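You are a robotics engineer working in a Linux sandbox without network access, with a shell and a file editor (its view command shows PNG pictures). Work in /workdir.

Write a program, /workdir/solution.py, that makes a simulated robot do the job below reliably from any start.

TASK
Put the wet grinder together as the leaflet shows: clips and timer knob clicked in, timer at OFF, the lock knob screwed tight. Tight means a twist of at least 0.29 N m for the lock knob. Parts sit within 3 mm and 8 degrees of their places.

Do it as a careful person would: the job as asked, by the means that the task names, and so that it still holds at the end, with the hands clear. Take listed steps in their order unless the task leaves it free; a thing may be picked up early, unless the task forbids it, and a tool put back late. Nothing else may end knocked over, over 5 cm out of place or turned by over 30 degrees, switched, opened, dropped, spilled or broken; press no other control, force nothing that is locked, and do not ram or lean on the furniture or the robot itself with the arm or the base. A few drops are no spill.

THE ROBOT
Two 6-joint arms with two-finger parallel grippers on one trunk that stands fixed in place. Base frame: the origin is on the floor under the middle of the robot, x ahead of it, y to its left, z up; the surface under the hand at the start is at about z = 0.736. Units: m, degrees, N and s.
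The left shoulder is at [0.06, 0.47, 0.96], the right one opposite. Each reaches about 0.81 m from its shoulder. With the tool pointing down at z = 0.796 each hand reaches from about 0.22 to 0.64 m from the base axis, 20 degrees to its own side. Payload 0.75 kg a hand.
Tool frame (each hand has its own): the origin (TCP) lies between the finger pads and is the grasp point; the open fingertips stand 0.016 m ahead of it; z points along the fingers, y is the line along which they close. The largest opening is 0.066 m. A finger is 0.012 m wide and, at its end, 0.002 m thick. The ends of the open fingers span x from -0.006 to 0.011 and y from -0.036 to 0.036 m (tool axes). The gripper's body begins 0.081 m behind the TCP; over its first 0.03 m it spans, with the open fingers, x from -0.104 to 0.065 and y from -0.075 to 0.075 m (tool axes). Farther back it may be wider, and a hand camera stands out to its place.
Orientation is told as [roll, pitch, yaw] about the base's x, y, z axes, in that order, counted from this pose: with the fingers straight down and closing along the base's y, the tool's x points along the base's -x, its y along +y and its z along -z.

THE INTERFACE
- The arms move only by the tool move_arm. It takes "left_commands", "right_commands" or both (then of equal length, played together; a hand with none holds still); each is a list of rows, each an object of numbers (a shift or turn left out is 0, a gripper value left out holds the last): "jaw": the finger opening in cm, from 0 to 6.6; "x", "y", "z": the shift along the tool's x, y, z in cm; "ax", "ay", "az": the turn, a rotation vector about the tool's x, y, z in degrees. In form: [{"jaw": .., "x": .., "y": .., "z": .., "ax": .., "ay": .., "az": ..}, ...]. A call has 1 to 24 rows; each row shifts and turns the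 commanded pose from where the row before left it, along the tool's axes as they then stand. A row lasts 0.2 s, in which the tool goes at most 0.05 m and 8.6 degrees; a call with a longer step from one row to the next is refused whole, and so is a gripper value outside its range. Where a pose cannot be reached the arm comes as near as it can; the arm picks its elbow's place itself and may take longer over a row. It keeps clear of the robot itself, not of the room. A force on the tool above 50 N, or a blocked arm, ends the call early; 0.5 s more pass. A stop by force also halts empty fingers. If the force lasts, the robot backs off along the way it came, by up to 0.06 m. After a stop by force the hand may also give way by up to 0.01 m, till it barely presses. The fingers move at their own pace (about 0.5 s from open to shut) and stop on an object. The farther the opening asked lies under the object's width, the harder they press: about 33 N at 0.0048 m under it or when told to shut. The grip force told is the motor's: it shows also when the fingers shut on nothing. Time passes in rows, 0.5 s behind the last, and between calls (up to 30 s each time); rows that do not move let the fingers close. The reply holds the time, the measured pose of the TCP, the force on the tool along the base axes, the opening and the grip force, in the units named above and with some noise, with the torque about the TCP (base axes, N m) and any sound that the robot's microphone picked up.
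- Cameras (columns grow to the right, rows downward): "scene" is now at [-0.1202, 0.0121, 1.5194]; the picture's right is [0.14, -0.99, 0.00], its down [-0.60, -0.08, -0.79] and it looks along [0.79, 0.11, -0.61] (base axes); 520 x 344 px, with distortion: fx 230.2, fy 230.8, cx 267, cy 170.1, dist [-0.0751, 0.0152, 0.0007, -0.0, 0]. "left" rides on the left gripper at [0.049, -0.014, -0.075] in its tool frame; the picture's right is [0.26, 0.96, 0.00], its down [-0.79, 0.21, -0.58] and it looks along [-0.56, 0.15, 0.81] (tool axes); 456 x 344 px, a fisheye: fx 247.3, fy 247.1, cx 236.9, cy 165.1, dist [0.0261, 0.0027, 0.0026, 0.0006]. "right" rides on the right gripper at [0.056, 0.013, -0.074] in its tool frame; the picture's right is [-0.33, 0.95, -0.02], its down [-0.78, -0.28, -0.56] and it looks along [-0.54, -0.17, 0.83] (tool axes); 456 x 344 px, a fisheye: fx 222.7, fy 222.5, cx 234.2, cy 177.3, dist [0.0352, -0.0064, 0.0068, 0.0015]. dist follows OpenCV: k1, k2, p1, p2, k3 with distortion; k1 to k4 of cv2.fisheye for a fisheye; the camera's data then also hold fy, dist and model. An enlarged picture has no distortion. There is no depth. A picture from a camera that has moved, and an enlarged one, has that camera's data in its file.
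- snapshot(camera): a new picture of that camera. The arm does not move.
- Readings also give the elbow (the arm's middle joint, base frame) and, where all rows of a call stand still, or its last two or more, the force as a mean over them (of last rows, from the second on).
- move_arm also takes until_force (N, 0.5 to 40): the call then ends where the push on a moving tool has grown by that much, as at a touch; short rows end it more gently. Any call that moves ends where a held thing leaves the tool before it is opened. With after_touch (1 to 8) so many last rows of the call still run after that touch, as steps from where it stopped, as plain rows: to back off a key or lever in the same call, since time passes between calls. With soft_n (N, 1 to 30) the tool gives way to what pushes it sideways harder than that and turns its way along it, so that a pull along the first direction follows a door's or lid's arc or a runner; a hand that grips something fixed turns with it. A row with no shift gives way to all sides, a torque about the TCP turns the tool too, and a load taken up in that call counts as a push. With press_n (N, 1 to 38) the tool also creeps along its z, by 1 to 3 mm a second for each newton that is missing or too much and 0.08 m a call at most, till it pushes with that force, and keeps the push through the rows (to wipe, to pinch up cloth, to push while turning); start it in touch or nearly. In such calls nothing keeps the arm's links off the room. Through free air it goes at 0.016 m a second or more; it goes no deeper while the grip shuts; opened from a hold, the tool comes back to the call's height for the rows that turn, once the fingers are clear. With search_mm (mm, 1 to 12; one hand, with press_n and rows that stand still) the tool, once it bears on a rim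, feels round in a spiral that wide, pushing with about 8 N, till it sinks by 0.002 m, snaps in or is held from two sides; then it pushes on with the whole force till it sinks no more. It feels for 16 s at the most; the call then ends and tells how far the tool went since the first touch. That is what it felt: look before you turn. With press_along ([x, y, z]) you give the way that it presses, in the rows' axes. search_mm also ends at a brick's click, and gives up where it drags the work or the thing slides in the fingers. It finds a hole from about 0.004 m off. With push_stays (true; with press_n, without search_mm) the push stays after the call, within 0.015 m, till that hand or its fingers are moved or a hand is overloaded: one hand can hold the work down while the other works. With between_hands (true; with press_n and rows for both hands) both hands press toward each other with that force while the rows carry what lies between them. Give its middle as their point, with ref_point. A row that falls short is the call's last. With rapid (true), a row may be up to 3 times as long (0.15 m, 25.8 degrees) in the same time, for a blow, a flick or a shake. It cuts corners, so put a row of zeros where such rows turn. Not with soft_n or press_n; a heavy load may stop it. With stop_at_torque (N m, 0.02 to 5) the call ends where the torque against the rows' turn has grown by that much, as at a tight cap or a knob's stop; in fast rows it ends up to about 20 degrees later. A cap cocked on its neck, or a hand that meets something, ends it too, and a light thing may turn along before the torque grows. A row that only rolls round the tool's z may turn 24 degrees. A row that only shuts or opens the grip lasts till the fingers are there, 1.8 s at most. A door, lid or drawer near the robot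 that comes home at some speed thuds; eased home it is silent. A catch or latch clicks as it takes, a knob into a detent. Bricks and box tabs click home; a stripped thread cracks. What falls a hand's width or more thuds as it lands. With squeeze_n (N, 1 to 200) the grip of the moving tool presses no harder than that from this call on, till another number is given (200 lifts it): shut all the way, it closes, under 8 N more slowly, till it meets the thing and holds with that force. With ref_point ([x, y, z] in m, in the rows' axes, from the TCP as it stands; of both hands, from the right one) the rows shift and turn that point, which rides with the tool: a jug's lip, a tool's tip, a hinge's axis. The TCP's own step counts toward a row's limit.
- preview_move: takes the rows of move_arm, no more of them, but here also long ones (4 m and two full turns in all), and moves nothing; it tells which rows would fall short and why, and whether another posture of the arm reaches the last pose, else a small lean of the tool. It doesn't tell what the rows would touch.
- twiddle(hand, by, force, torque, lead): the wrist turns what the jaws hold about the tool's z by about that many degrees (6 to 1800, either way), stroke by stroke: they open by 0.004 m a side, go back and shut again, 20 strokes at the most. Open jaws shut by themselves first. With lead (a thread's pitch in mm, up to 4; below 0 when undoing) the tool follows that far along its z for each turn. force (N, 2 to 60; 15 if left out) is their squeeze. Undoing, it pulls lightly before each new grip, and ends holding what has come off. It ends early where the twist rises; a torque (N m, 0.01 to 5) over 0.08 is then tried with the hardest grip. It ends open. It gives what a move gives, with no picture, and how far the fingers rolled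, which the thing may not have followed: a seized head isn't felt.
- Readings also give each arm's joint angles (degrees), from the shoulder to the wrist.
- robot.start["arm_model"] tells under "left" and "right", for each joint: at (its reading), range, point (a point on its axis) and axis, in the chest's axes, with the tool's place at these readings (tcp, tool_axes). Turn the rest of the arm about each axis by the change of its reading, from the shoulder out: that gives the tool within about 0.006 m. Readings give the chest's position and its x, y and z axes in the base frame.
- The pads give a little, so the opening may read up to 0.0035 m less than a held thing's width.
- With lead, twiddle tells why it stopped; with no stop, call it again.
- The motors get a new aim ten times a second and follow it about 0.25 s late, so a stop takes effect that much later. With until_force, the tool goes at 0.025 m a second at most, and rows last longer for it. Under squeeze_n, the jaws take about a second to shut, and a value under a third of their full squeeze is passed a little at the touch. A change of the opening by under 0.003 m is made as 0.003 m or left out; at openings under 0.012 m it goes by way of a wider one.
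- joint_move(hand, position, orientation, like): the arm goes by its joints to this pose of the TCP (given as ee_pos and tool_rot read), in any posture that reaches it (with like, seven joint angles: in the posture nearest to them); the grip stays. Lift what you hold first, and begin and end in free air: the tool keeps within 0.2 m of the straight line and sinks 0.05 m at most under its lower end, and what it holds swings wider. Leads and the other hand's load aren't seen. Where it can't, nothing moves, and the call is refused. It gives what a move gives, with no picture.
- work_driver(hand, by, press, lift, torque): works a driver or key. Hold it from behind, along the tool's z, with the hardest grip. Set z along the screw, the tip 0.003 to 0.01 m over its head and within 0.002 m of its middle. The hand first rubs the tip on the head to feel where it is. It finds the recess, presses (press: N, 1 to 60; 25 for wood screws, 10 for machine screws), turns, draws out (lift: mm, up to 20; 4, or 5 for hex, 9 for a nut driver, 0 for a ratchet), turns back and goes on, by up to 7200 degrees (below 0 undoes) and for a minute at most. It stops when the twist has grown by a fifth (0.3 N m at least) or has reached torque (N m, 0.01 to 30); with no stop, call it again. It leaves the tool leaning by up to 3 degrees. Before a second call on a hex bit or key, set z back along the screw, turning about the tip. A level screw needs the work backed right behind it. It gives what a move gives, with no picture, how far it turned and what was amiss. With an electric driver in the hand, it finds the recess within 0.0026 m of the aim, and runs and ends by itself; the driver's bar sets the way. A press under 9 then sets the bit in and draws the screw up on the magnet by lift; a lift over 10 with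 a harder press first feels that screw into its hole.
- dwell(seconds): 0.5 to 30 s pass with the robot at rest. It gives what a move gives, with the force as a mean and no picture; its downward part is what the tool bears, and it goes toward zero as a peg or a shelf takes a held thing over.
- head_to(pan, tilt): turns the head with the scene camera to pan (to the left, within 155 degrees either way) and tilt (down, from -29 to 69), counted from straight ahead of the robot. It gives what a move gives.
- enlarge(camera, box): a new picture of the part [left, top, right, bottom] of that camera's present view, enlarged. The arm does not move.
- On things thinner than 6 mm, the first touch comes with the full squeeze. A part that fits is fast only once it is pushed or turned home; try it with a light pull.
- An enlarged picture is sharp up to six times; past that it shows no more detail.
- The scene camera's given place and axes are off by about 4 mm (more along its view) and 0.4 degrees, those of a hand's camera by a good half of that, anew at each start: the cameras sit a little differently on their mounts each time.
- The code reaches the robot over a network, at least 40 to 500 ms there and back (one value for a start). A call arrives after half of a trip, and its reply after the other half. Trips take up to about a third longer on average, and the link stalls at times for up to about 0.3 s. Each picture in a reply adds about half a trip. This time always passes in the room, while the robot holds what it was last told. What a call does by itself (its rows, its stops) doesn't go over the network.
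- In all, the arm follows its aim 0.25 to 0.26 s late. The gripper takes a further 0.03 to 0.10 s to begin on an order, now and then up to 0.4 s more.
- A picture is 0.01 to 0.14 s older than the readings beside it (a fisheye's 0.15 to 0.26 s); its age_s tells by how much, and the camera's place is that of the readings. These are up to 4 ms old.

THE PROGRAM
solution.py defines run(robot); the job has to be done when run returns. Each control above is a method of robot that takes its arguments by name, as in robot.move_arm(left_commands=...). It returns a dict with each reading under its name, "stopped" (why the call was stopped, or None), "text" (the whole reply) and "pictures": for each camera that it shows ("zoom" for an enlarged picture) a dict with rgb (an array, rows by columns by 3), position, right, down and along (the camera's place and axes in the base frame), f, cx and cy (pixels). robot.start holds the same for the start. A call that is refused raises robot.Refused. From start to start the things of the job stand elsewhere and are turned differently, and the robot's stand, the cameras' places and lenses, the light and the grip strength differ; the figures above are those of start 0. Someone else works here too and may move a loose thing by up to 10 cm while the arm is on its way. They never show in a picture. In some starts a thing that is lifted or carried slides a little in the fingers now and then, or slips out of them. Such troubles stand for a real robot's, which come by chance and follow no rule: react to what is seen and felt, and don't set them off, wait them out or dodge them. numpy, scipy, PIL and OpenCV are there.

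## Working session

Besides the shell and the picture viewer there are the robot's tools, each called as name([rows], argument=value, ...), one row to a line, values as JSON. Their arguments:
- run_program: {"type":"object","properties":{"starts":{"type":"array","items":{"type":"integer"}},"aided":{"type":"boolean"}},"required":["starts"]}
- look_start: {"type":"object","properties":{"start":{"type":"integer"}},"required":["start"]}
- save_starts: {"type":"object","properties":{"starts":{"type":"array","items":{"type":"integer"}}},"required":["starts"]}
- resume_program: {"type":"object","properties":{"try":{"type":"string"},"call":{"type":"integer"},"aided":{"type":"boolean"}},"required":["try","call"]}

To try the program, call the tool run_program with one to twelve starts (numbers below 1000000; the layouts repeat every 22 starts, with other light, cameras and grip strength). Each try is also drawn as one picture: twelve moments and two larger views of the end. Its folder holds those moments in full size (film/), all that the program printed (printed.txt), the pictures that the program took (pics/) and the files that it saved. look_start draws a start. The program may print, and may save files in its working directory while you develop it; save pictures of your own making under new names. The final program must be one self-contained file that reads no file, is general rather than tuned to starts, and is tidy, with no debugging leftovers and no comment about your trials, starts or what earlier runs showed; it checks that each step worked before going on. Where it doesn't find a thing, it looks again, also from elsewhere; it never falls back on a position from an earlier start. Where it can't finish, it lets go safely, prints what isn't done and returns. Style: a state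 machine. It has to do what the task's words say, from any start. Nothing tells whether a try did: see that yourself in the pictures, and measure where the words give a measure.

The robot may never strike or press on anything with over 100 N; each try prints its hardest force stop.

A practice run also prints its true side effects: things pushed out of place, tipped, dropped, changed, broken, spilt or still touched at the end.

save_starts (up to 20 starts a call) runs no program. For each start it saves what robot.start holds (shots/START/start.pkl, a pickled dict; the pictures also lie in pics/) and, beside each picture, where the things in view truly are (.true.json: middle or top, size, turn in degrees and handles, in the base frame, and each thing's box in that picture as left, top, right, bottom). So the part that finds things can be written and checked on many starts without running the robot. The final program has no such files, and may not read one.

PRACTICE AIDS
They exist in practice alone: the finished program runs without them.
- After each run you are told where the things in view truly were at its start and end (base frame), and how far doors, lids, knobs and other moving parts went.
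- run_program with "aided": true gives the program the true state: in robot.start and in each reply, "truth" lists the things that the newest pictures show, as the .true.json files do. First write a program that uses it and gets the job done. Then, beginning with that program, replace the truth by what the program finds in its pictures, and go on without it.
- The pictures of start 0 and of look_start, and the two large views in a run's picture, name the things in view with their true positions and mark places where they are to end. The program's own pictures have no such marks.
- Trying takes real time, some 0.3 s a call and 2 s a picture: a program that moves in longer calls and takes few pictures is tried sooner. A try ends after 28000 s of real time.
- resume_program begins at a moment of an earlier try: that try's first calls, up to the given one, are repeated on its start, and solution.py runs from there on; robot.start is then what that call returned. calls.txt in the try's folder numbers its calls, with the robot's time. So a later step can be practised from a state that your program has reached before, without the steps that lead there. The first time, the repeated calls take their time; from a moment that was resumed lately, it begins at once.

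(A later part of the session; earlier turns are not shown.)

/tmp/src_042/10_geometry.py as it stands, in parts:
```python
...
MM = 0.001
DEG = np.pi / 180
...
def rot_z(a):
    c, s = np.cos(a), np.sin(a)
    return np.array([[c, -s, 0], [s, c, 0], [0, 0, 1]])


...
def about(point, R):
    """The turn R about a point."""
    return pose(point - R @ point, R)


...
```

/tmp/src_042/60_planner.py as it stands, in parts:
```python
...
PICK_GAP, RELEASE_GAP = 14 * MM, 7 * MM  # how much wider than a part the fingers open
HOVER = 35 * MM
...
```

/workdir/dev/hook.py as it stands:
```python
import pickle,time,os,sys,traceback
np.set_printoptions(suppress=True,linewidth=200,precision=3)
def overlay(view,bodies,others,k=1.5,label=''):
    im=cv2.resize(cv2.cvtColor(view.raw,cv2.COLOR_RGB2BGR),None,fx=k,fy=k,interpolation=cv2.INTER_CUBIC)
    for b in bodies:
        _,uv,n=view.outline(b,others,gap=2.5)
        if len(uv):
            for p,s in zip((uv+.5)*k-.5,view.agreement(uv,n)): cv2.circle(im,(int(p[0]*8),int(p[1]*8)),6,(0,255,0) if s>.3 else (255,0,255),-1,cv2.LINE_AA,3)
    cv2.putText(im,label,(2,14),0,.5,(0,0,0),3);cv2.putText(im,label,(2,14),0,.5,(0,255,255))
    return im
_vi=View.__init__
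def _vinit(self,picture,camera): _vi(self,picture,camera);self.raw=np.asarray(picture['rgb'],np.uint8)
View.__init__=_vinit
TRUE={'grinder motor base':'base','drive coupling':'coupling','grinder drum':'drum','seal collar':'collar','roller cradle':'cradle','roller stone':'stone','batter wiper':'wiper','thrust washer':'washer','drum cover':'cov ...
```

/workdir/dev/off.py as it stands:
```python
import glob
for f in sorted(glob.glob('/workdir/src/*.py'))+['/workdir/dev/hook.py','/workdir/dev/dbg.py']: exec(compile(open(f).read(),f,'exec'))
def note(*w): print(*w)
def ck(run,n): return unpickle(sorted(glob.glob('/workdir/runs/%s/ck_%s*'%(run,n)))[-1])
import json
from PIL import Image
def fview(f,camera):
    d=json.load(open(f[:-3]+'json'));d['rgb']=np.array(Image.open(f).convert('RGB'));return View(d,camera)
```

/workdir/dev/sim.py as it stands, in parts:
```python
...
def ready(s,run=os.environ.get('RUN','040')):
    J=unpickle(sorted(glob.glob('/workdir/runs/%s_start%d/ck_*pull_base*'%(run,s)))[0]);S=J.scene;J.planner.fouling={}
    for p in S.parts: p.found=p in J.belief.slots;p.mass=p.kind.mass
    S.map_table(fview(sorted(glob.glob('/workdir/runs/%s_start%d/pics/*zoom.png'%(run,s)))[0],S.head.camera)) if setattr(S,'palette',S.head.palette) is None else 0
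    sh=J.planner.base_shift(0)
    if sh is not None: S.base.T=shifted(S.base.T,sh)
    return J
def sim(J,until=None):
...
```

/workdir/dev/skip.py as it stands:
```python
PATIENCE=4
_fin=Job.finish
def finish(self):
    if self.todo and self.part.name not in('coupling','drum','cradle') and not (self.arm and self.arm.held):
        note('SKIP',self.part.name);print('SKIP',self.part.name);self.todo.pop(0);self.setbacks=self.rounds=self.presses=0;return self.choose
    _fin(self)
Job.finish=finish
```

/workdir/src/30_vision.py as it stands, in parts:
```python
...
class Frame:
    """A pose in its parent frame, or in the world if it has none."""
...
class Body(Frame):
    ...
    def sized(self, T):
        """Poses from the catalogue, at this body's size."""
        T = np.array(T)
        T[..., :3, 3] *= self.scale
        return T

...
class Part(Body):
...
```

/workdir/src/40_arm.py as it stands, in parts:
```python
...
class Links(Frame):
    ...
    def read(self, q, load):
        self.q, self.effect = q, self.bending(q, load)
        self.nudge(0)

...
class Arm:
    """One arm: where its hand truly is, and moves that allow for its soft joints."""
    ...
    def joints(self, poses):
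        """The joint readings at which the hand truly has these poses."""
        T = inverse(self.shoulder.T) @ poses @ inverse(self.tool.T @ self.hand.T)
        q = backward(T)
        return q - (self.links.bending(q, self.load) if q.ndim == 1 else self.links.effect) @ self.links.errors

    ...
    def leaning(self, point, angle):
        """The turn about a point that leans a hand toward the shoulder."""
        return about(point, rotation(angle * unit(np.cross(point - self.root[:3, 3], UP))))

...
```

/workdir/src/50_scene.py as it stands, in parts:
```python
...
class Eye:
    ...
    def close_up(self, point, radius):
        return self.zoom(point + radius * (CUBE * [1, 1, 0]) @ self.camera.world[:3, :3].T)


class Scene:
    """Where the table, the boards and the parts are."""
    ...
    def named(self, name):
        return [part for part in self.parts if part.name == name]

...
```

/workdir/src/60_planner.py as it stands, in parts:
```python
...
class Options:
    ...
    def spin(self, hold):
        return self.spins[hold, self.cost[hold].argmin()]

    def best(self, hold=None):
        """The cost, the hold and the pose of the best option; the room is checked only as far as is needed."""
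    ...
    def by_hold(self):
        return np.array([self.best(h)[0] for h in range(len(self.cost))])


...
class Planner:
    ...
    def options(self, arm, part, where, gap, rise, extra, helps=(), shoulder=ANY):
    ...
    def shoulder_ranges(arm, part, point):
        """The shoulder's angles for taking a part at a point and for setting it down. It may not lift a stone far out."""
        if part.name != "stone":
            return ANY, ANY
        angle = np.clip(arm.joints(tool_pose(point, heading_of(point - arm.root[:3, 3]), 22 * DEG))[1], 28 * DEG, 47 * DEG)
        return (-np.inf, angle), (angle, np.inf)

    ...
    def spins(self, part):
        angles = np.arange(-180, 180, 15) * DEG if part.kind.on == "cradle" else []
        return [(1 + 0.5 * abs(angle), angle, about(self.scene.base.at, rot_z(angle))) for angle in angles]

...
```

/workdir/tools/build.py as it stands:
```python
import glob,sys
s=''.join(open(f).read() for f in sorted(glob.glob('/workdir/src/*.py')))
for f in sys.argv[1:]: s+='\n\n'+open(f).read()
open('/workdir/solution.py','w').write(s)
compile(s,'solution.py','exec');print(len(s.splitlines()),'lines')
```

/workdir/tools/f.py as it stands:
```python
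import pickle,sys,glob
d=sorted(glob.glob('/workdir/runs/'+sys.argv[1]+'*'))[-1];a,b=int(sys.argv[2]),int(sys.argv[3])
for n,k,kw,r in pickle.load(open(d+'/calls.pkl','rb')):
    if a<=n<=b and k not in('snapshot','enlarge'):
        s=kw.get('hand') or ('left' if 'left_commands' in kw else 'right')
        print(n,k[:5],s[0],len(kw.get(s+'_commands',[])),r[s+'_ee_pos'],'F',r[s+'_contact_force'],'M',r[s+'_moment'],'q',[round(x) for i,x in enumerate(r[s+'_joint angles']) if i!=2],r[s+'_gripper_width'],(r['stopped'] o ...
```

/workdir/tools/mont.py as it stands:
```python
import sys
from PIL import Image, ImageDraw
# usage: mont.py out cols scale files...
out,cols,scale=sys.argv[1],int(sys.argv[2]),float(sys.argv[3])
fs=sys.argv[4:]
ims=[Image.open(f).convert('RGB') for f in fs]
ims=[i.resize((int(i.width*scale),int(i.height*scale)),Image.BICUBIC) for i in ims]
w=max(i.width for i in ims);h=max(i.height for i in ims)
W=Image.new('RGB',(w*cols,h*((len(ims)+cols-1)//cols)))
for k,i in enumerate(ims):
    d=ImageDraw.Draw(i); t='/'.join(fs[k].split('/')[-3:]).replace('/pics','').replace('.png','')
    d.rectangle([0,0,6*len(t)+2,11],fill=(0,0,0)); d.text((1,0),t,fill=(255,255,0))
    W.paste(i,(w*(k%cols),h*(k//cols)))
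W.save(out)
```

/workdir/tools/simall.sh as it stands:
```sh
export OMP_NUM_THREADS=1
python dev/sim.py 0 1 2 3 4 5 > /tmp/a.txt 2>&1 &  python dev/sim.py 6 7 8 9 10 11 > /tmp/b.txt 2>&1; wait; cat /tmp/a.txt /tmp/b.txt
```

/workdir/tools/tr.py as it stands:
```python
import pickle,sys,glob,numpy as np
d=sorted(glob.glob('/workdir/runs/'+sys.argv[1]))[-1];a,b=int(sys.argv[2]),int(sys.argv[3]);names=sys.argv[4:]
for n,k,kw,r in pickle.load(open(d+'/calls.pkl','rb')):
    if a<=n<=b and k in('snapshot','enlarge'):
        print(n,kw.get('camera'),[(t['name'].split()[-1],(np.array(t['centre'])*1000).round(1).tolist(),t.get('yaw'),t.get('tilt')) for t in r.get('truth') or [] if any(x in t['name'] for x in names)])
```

View /tmp/m.png

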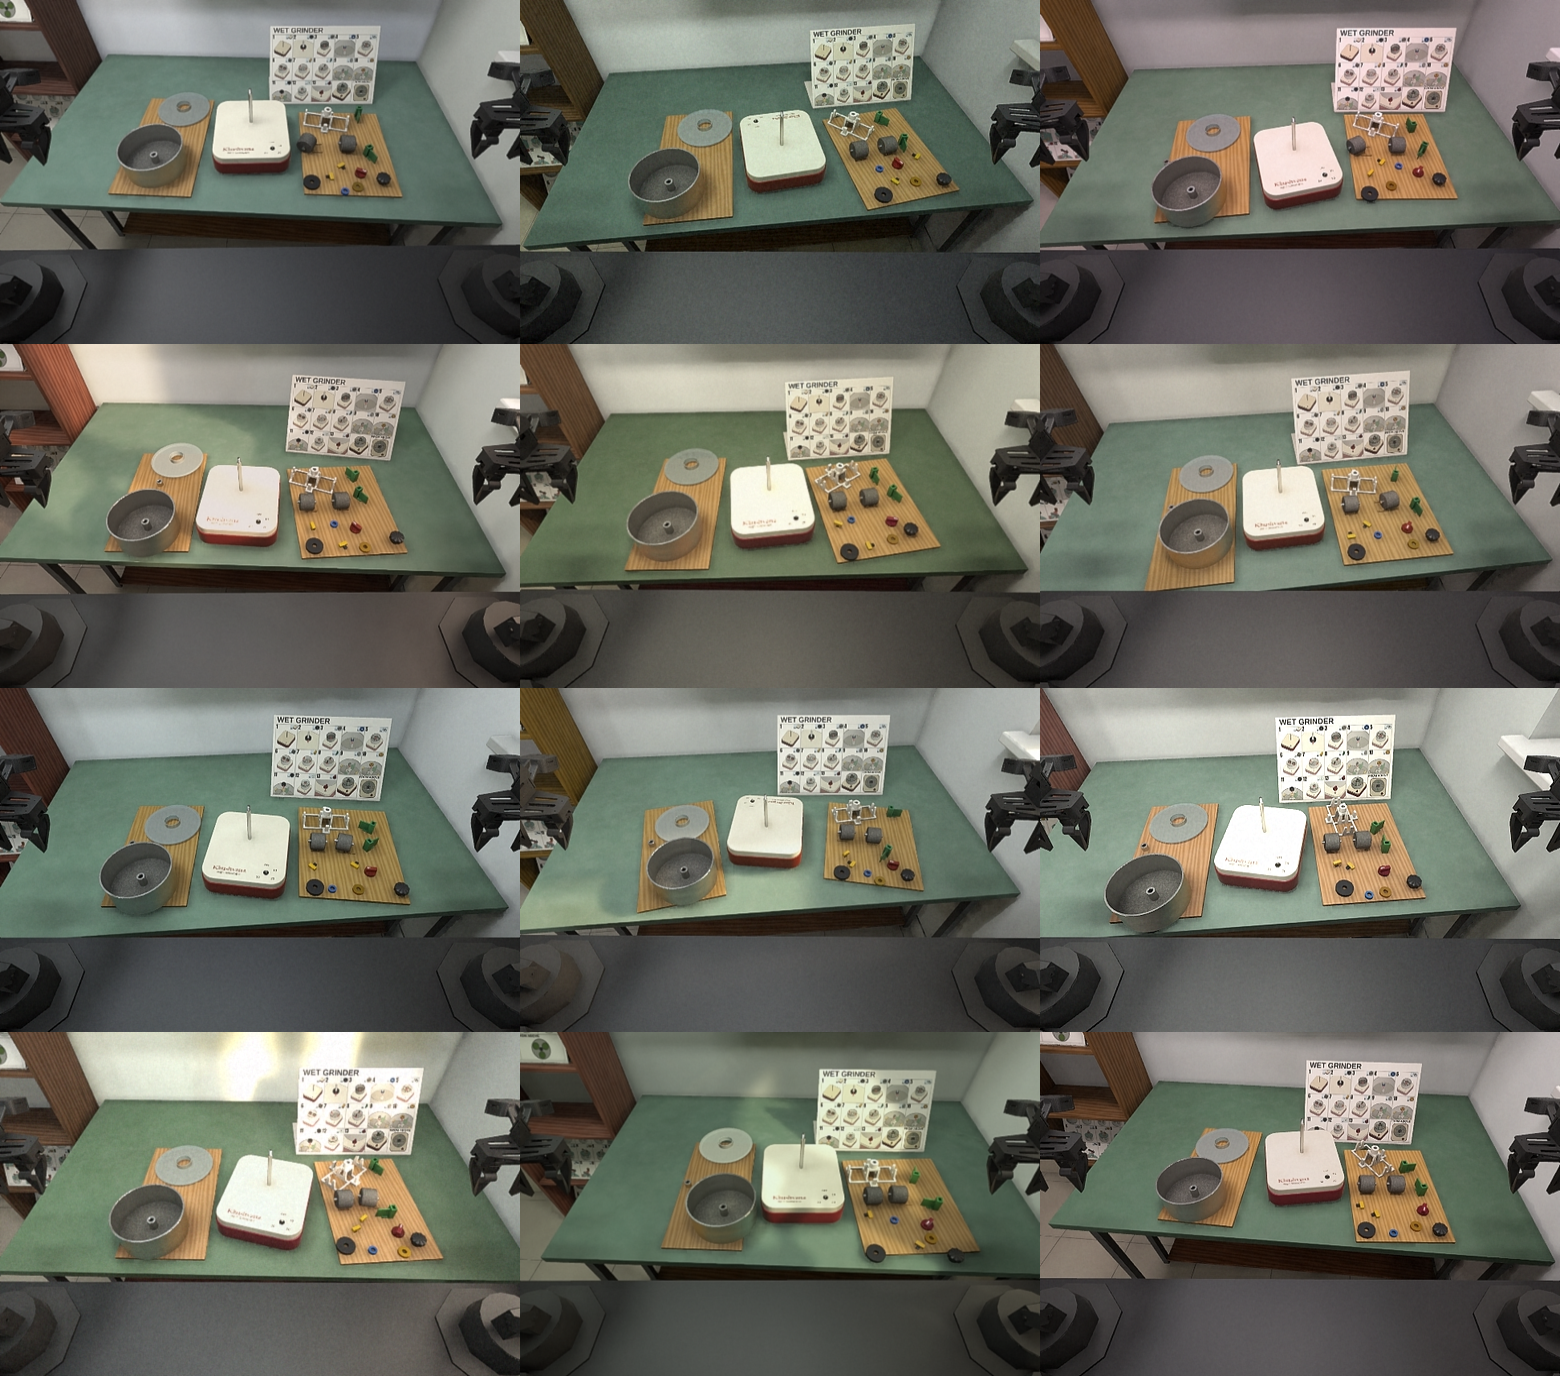

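```bash
cd /workdir && grep -A14 "== pick coupling" runs/042_start10/log.txt | cut -c1-170 | head -24; python tools/tr.py 042_start10 1 64 coupling | awk '{k=$3$4$5$6$7$8; if(k!=p) print; p=k}'; python tools/f.py 042_start10 54 60; grep -A14 "== pick coupling" runs/042_start2/log.txt | cut -c1-170 | head -16;python tools/mont.py /tmp/m.png 3 0.8 runs/042_start10/v05[2-8].jpg runs/042_start10/pics/08[5-7]_zoom.png
```

```text
51 94s == pick coupling cpu 26
53 99s   look 2 base:0.78/115 coup:0.89/185  base[0.4, -0.1, -1.6] coup[0.4, -0.4, -2.9]
56 104s at grip [2.9, 1.0, 1.0]
57 106s width 49.7 52.4
58 107s == carry coupling cpu 26
59 110s TROUBLE the right arm was stopped: stopped in row 4 (right hand): the held thing left the tool; the commanded pose is now the measured one
59 110s == recover coupling cpu 26
59 110s TROUBLE the coupling has slipped out of the fingers
59 110s == recover coupling cpu 26
64 118s   look 1 base:0.82/253  base[-0.0, -0.6, -1.5]
64 118s == choose coupling cpu 26
64 118s == find coupling cpu 26
65 118s   look 1 base:0.82/253  base[-0.2, -0.7, -1.4]
68 118s == choose coupling cpu 27
68 118s TROUBLE no hold brings the coupling to its place
4 scene [('coupling', [289.0, -261.0, 758.0], -79.0, 0)]
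64 scene [('coupling', [275.0, -269.0, 754.0], -78.0, 15)]
54 move_ r 4 [0.2945, -0.2629, 0.7739] F [-9.0, -4.6, 6.6] M [-0.03, 0.29, 0.16] q [23, 29, 120, 38, 56, -149] 0.066 
55 move_ r 2 [0.2949, -0.2634, 0.7741] F [11.5, 4.1, -9.6] M [0.05, 0.3, 0.1] q [23, 28, 121, 38, 55, -148] 0.066 
56 move_ r 2 [0.2944, -0.2633, 0.7742] F [6.6, 2.5, -1.2] M [-0.01, 0.07, 0.14] q [23, 28, 121, 38, 55, -148] 0.066 
57 move_ r 1 [0.2941, -0.2631, 0.7742] F [2.3, 2.2, -0.6] M [-0.08, -0.3, -0.15] q [23, 28, 121, 38, 55, -148] 0.0497 
58 move_ r 4 [0.2943, -0.2628, 0.8095] F [7.5, 4.3, -10.3] M [0.05, -0.34, -0.18] q [23, 23, 121, 36, 60, -145] 0.0497 
59 move_ r 24 [0.2917, -0.2636, 0.9303] F [-1.8, 0.5, -1.0] M [0.04, -0.34, -0.13] q [23, 6, 116, 31, 78, -131] 0.0 row 4 (right hand): the held thing left the tool; the comma
60 move_ r 1 [0.2917, -0.2636, 0.9303] F [-0.3, 0.9, 0.0] M [0.07, 0.17, -0.01] q [23, 6, 116, 31, 78, -131] 0.006 
49 84s == pick coupling cpu 26
53 95s   look 4 base:0.72/160 coup:0.93/182  base[-4.0, -1.4, -0.4] coup[-1.7, -3.2, -2.0]
55 98s at grip [0.408, -0.019, 0.659]
56 100s width 47.9 49.7
57 102s == carry coupling cpu 26
58 107s == align coupling cpu 27
59 107s   look 6 base:0.92/240 coup:0.82/164 crad:0.70/68 slee:-0.10/21  base[-2.9, -2.6, 0.0] coup[-0.5, -0.5, -0.8]
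59 107s align [-0.4, -3.7, -1.0, 0.7, -1.4, 0.2] [-1.2, -0.0, -0.2, -0.6, 1.0, 0.4]
62 111s == insert coupling cpu 27
63 114s insert 0 [1.3, 1.4, 0.2] [6.8, 8.8, 8.2]
64 117s insert 0 [0.9, 0.8, 1.5] [3.2, 4.2, 6.0]
64 117s == release coupling cpu 27
68 121s   look 4 base:0.83/791 coup:0.86/114  base[-2.4, -3.2, -0.4] coup[-0.1, -2.1, -1.3]
68 121s seated coupling True [1.0, 0.2, -1.5, -0.3, 0.0, 0.2]
68 121s == choose coupling cpu 27
```

View /tmp/m.png

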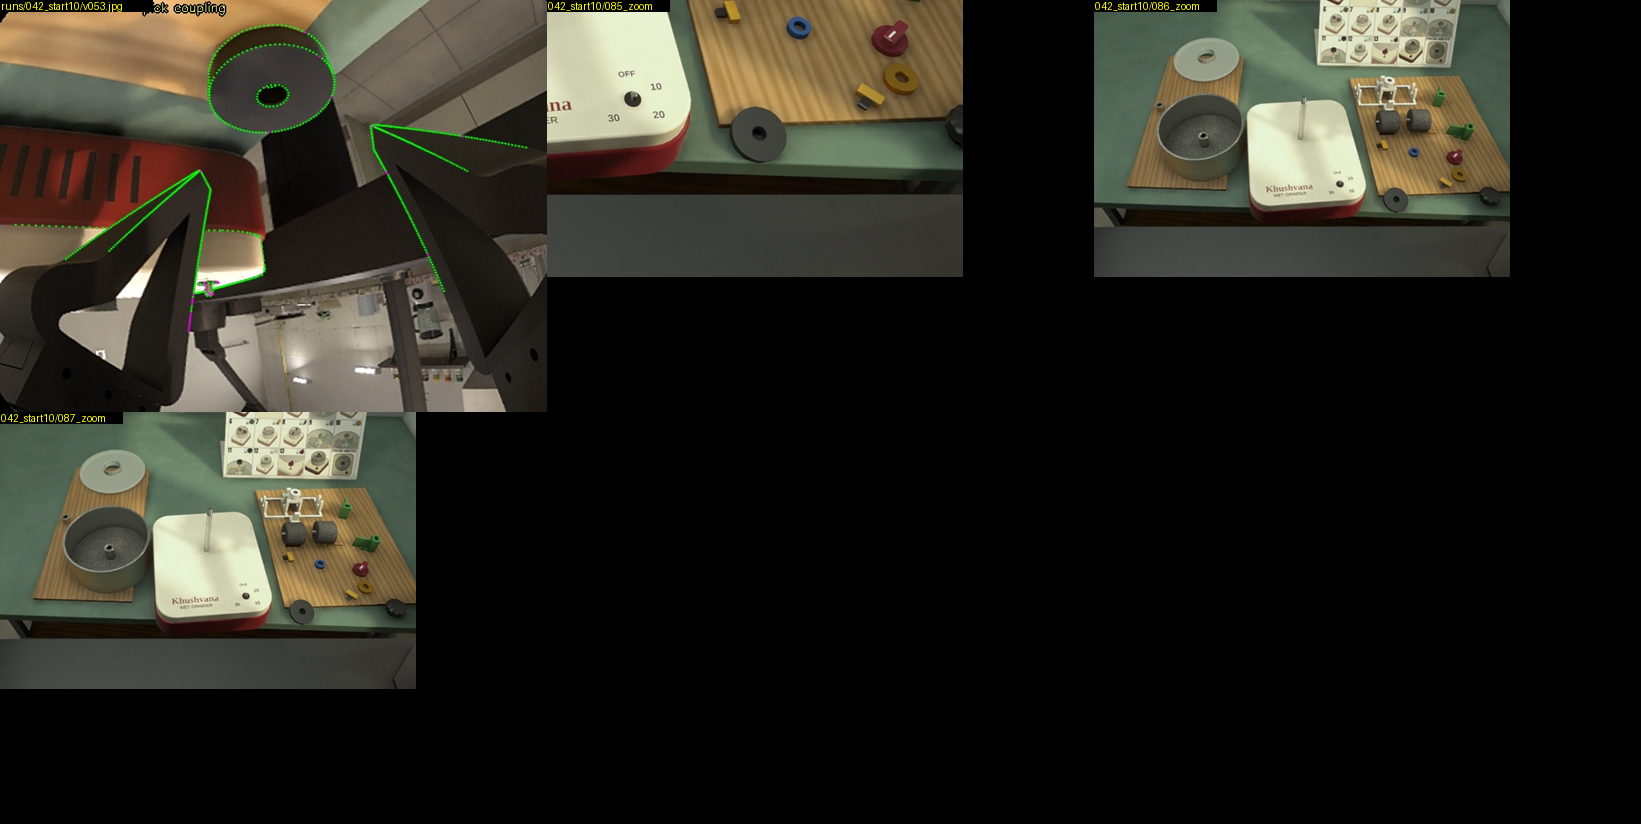

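```bash
cd /workdir && cat >> dev/dbg.py <<'EOF'
Arm.spent=False;Part.handled=False;Planner.failed=[]
EOF
time RUN=042 timeout 570 bash tools/simall.sh
```

```text
0 D [0.6, 0.625] coup:r1.1/35 drum:l1.4/22 coll:r0.8/25 crad:r0.8/35 turnr-45 ston:r5.5/25(8s) turnr45 ston:r5.5/29(4s) clip:r7.8/0> clip:l2.1/58 clip:r9.3/0> turnl-105 clip:l2.0/58 wipe:r0.2/15 turnl105 wipe:r3.1/30 slee:r1.7/45 wash:r0.9/25 lock:r1.0/30 cove:l2.0/45 time:r0.4/15
1 D [0.599, 0.592] coup:r1.4/35 drum:l1.9/22 coll:r0.4/20 crad:r0.6/30 ston:r2.6/16(7s) turnr105 ston:r1.8/16 clip:r9.3/30>(5s) clip:r1.9/58 clip:r10.6/30> turnr75 clip:l2.1/58 wipe:r3.4/20 turnr-90 wipe:r0.1/10 turnr90 slee:r1.5/45 wash:r0.5/20 lock:r0.5/20 cove:l0.6/30 time:r6.6/10> time:l1.6/35
2 D [0.6, 0.598] coup:r1.3/35 drum:l2.3/35 coll:r0.4/20 crad:r0.4/25 turnr-30 ston:r2.6/20(7s) turnr135 ston:r2.3/16 clip:r1.5/4 clip:r10.3/30>(5s) clip:r2.3/58 turnr-45 wipe:r0.8/30 wipe:r0.1/10 turnr-60 slee:l35.3/55 wash:r0.5/20 lock:r0.5/20 cove:l0.4/25 time:r0.5/15
3 D [0.57, 0.617] coup:r1.2/35 drum:l0.5/17 coll:r0.7/25 crad:r0.5/25 turnr-30 ston:r3.2/17(7s) turnr30 ston:r3.8/28 clip:r10.4/30>(11s) clip:l2.6/58 turnl-15 clip:r2.9/32 turnr60 wipe:r1.1/30 wipe:r0.1/10 ?sleeve wash:r1.0/25 lock:r0.9/25 cove:l1.0/35 time:r0.2/10
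4 D [0.595, 0.6] coup:r1.4/35 drum:l2.4/20 coll:r0.4/20 crad:r0.5/25 turnr-30 ston:r1.8/16(8s) turnr135 ston:r3.0/20 clip:r8.9/10>(12s) clip:r2.8/58 clip:r11.0/10>(7s) turnr-120 clip:r2.7/58 wipe:r0.4/20 turnr-75 wipe:r0.2/15 turnr90 slee:l3.3/46 wash:r0.6/20 lock:r0.5/20 cove:l0.4/25 time:r0.4/15
5 D [0.566, 0.594] coup:r1.4/35 drum:l0.4/17 coll:r0.4/15 crad:r0.3/20 ston:r2.3/16(6s) ston:r3.4/27 clip:r9.0/10>(18s) clip:r2.8/58 clip:r10.8/20>(8s) turnr90 clip:r2.8/58 wipe:r0.1/10 wipe:r1.3/35 turnr-90 slee:l0.1/15 wash:r0.6/20 lock:r0.5/20 cove:l0.1/15 time:r0.4/15
6 D [0.585, 0.601] coup:r1.3/35 drum:l1.5/20 coll:r0.5/20 crad:r0.4/25 ston:r3.0/17(7s) ston:r3.5/25 clip:r19.7/40>(14s) clip:r5.3/62 clip:r11.0/30>(6s) clip:l2.4/58 wipe:r0.8/20 turnr-75 wipe:r0.5/10 turnr75 slee:l0.3/15 wash:r0.7/20 lock:r0.7/20 cove:l0.3/20 time:r0.3/10
7 D [0.599, 0.579] coup:r1.3/35 drum:l1.7/32 coll:r0.3/15 crad:r0.5/25 ston:r1.7/20(6s) ston:r2.3/19 clip:r11.2/10>(11s) clip:r4.7/58 clip:r0.1/8 wipe:r3.1/5 wipe:r0.8/20 slee:r6.1/36 wash:r0.4/15 lock:r0.3/15 cove:l0.4/20 time:r7.2/5> time:l2.1/35
8 D [0.512, 0.654] coup:r1.2/35 drum:l0.3/7 coll:r1.4/35 crad:r1.2/35 turnl-30 ston:r10.8/19(10s) turnl-45 ston:r11.0/28(5s) clip:r12.0/50>(5s) clip:l2.9/58 clip:r10.7/30>(5s) clip:l3.8/58 wipe:r3.2/50 wipe:r1.9/25 turnl75 slee:l1.1/50 wash:r1.4/35 lock:r1.4/35 cove:l0.0/5 time:r0.2/10
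9 D [0.602, 0.573] coup:r1.5/35 drum:l2.4/25 coll:r0.4/15 crad:r0.3/15 ston:r1.8/16(7s) turnr120 ston:r1.3/12 clip:r0.1/8 clip:r1.0/28 wipe:r0.1/5 wipe:r1.0/20 turnr60 slee:r0.7/66 wash:r0.6/15 lock:r0.4/15 cove:l0.4/25 time:r0.2/10
10 D [0.624, 0.521] coup:r1.6/35 drum:l6.6/32 coll:r0.0/5 crad:r0.0/5 ston:r1.5/16(8s) ston:r1.7/8 clip:r9.0/20>(12s) clip:r2.3/70 clip:r9.6/20>(7s) clip:r2.7/62 wipe:r0.1/5 wipe:r0.8/0 slee:l0.6/25 wash:r0.1/0 lock:r0.1/5 cove:l2.5/50 time:r0.3/15
11 D [0.62, 0.615] coup:r1.3/35 drum:l2.4/28 coll:r0.8/25 crad:r0.5/25 turnr-45 ston:r2.7/17(8s) turnr115 turnr60 ston:r2.8/17(4s) clip:r10.5/10>(6s) turnr15 clip:r3.4/58 clip:r12.5/10> turnr115 turnr75 clip:r4.1/58 turnr30 wipe:r0.3/15 turnr-105 wipe:r0.6/10 turnr-80 slee:l0.5/25 wash:r0.9/25 lock:r0.9/25 cove:l0.9/35 time:r0.4/15
real	4m28.830s
user	8m36.523s
sys	0m1.775s
```

```bash
cd /workdir && cat > /tmp/t.py <<'EOF'
import os,sys;os.environ['RUN']='042';A=sys.argv[1:];sys.argv=sys.argv[:1]
exec(open('/workdir/dev/sim.py').read())
for s in map(int,A):
    J=ready(s);sim(J,'stone');S=J.scene;P=J.planner
    for p in S.named('stone'):
      for a in J.arms:
        p.seat=Frame(p.sized(p.kind.seats)[0],S.cradle)
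        hi,lo=P.shoulder_ranges(a,p,p.at);own=np.zeros(len(p.kind.holds))
        o=P.options(a,p,p.world,PICK_GAP,HOVER,own,[(3,0,a.leaning(p.at,12*DEG))],hi);c,h,T=o.best()
        o2=P.options(a,p,p.seat.world,RELEASE_GAP,p.entry+7*MM,own,P.spins(p),lo);o2.slack=.01;c2,h2,T2=o2.best()
        print(s,a.side,'r %.2f S %.0f'%(np.linalg.norm((p.at-a.root[:3,3])[:2]),hi[1]/DEG),'take %.1f'%c,h,(a.joints(T)/DEG).round(),'seat %.1f'%c2,h2,(a.joints(about(S.base.at,rot_z(o2.spin(h2)))@T2)/DEG).round())
        if a.side=='right': print(o.by_hold().round(1),'\n',o2.by_hold().round(1))
EOF
python /tmp/t.py 8 & python /tmp/t.py 0; wait
```

```text
0 left r 0.79 S 47 take inf 0 [-55.  78.  11.  13.  64. 146.] seat 1.6 10 [-47.  47.  49.  -2.  79.  39.]
0 right r 0.60 S 47 take 1.3 14 [34. 47. 75. -9. 36. 70.] seat 4.1 18 [ 52.  49.  53.   5.  50. -46.]
[14.7 10.2  2.8  2.   1.5  1.8  2.1  2.3  2.9  3.5  2.8  2.3  1.9  1.7  1.3  1.4  1.4  3.   7.2] 
 [ 7.9  6.2  5.9  7.4  9.7 10.7 11.8 15.8 13.  12.6 11.1  5.6  5.9  9.1 11.9 10.8  7.9  4.7  4.1]
0 left r 0.90 S 47 take inf 0 [ -53.   79.   11.  -20.   68. -139.] seat 1.6 10 [-47.  47.  49.  -2.  79.  39.]
0 right r 0.54 S 40 take 0.6 2 [14. 40. 89. 26. 38. 87.] seat 4.1 18 [ 52.  49.  53.   5.  50. -46.]
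[0.8 0.6 0.6 0.6 0.6 0.8 1.  1.1 1.3 1.6 1.3 1.1 0.9 0.9 0.8 0.7 0.7 0.8 0.9] 
 [ 7.9  6.2  5.9  7.4  9.7 10.7 11.8 15.8 13.  12.6 11.1  5.6  5.5  8.4 10.4 10.8  7.9  4.7  4.1]
8 left r 0.81 S 47 take inf 0 [ -52.   78.   11.  -14.   68. -145.] seat 4.0 3 [-48.  48.  50.   9. 102.  51.]
8 right r 0.54 S 39 take 0.6 2 [25. 39. 89. 26. 37. 89.] seat 12.0 14 [60. 48. 48. -4. 69. 11.]
[0.8 0.6 0.6 0.6 0.6 0.8 1.1 1.1 1.3 1.7 1.3 1.1 0.9 0.9 0.9 0.8 0.7 0.8 1. ] 
 [ 20.3  13.9  16.6  24.8  76.4  75.7  98.4  92.5 100.4  98.4 104.4 108.5  69.3  14.6  12.   22.9  51.1  18.5  12.1]
8 left r 0.73 S 47 take inf 0 [ -47.   78.   11.  -16.   69. -140.] seat 4.0 3 [-48.  48.  50.   9. 102.  51.]
8 right r 0.59 S 47 take 0.4 0 [33. 46. 75. 29. 42. 97.] seat 12.0 14 [60. 48. 48. -4. 69. 11.]
[0.4 0.4 0.6 0.7 0.7 0.9 1.2 1.3 1.8 2.4 3.  3.1 1.1 0.9 0.8 0.5 0.5 0.6 0.6] 
 [ 20.3  13.9  16.6  24.8  76.4  75.7  98.4  92.5 100.4  98.4 104.4 109.3  69.3  14.6  12.   23.6  52.8  18.5  12.1]
```

```bash
cd /workdir && cat > /tmp/x.py <<'EOF'
STOP=lambda s,p:False
_sv=Scene.survey
def _survey(self):
    _sv(self);v=self.head.close_up(np.array([.93,-.33,.86]),.22);cv2.imwrite('leaflet.png',v.raw[...,::-1])
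Scene.survey=_survey
EOF
python tools/build.py dev/hook.py dev/dbg.py dev/skip.py /tmp/x.py; cp -r src /tmp/src_043
```

```text
2621 lines
```

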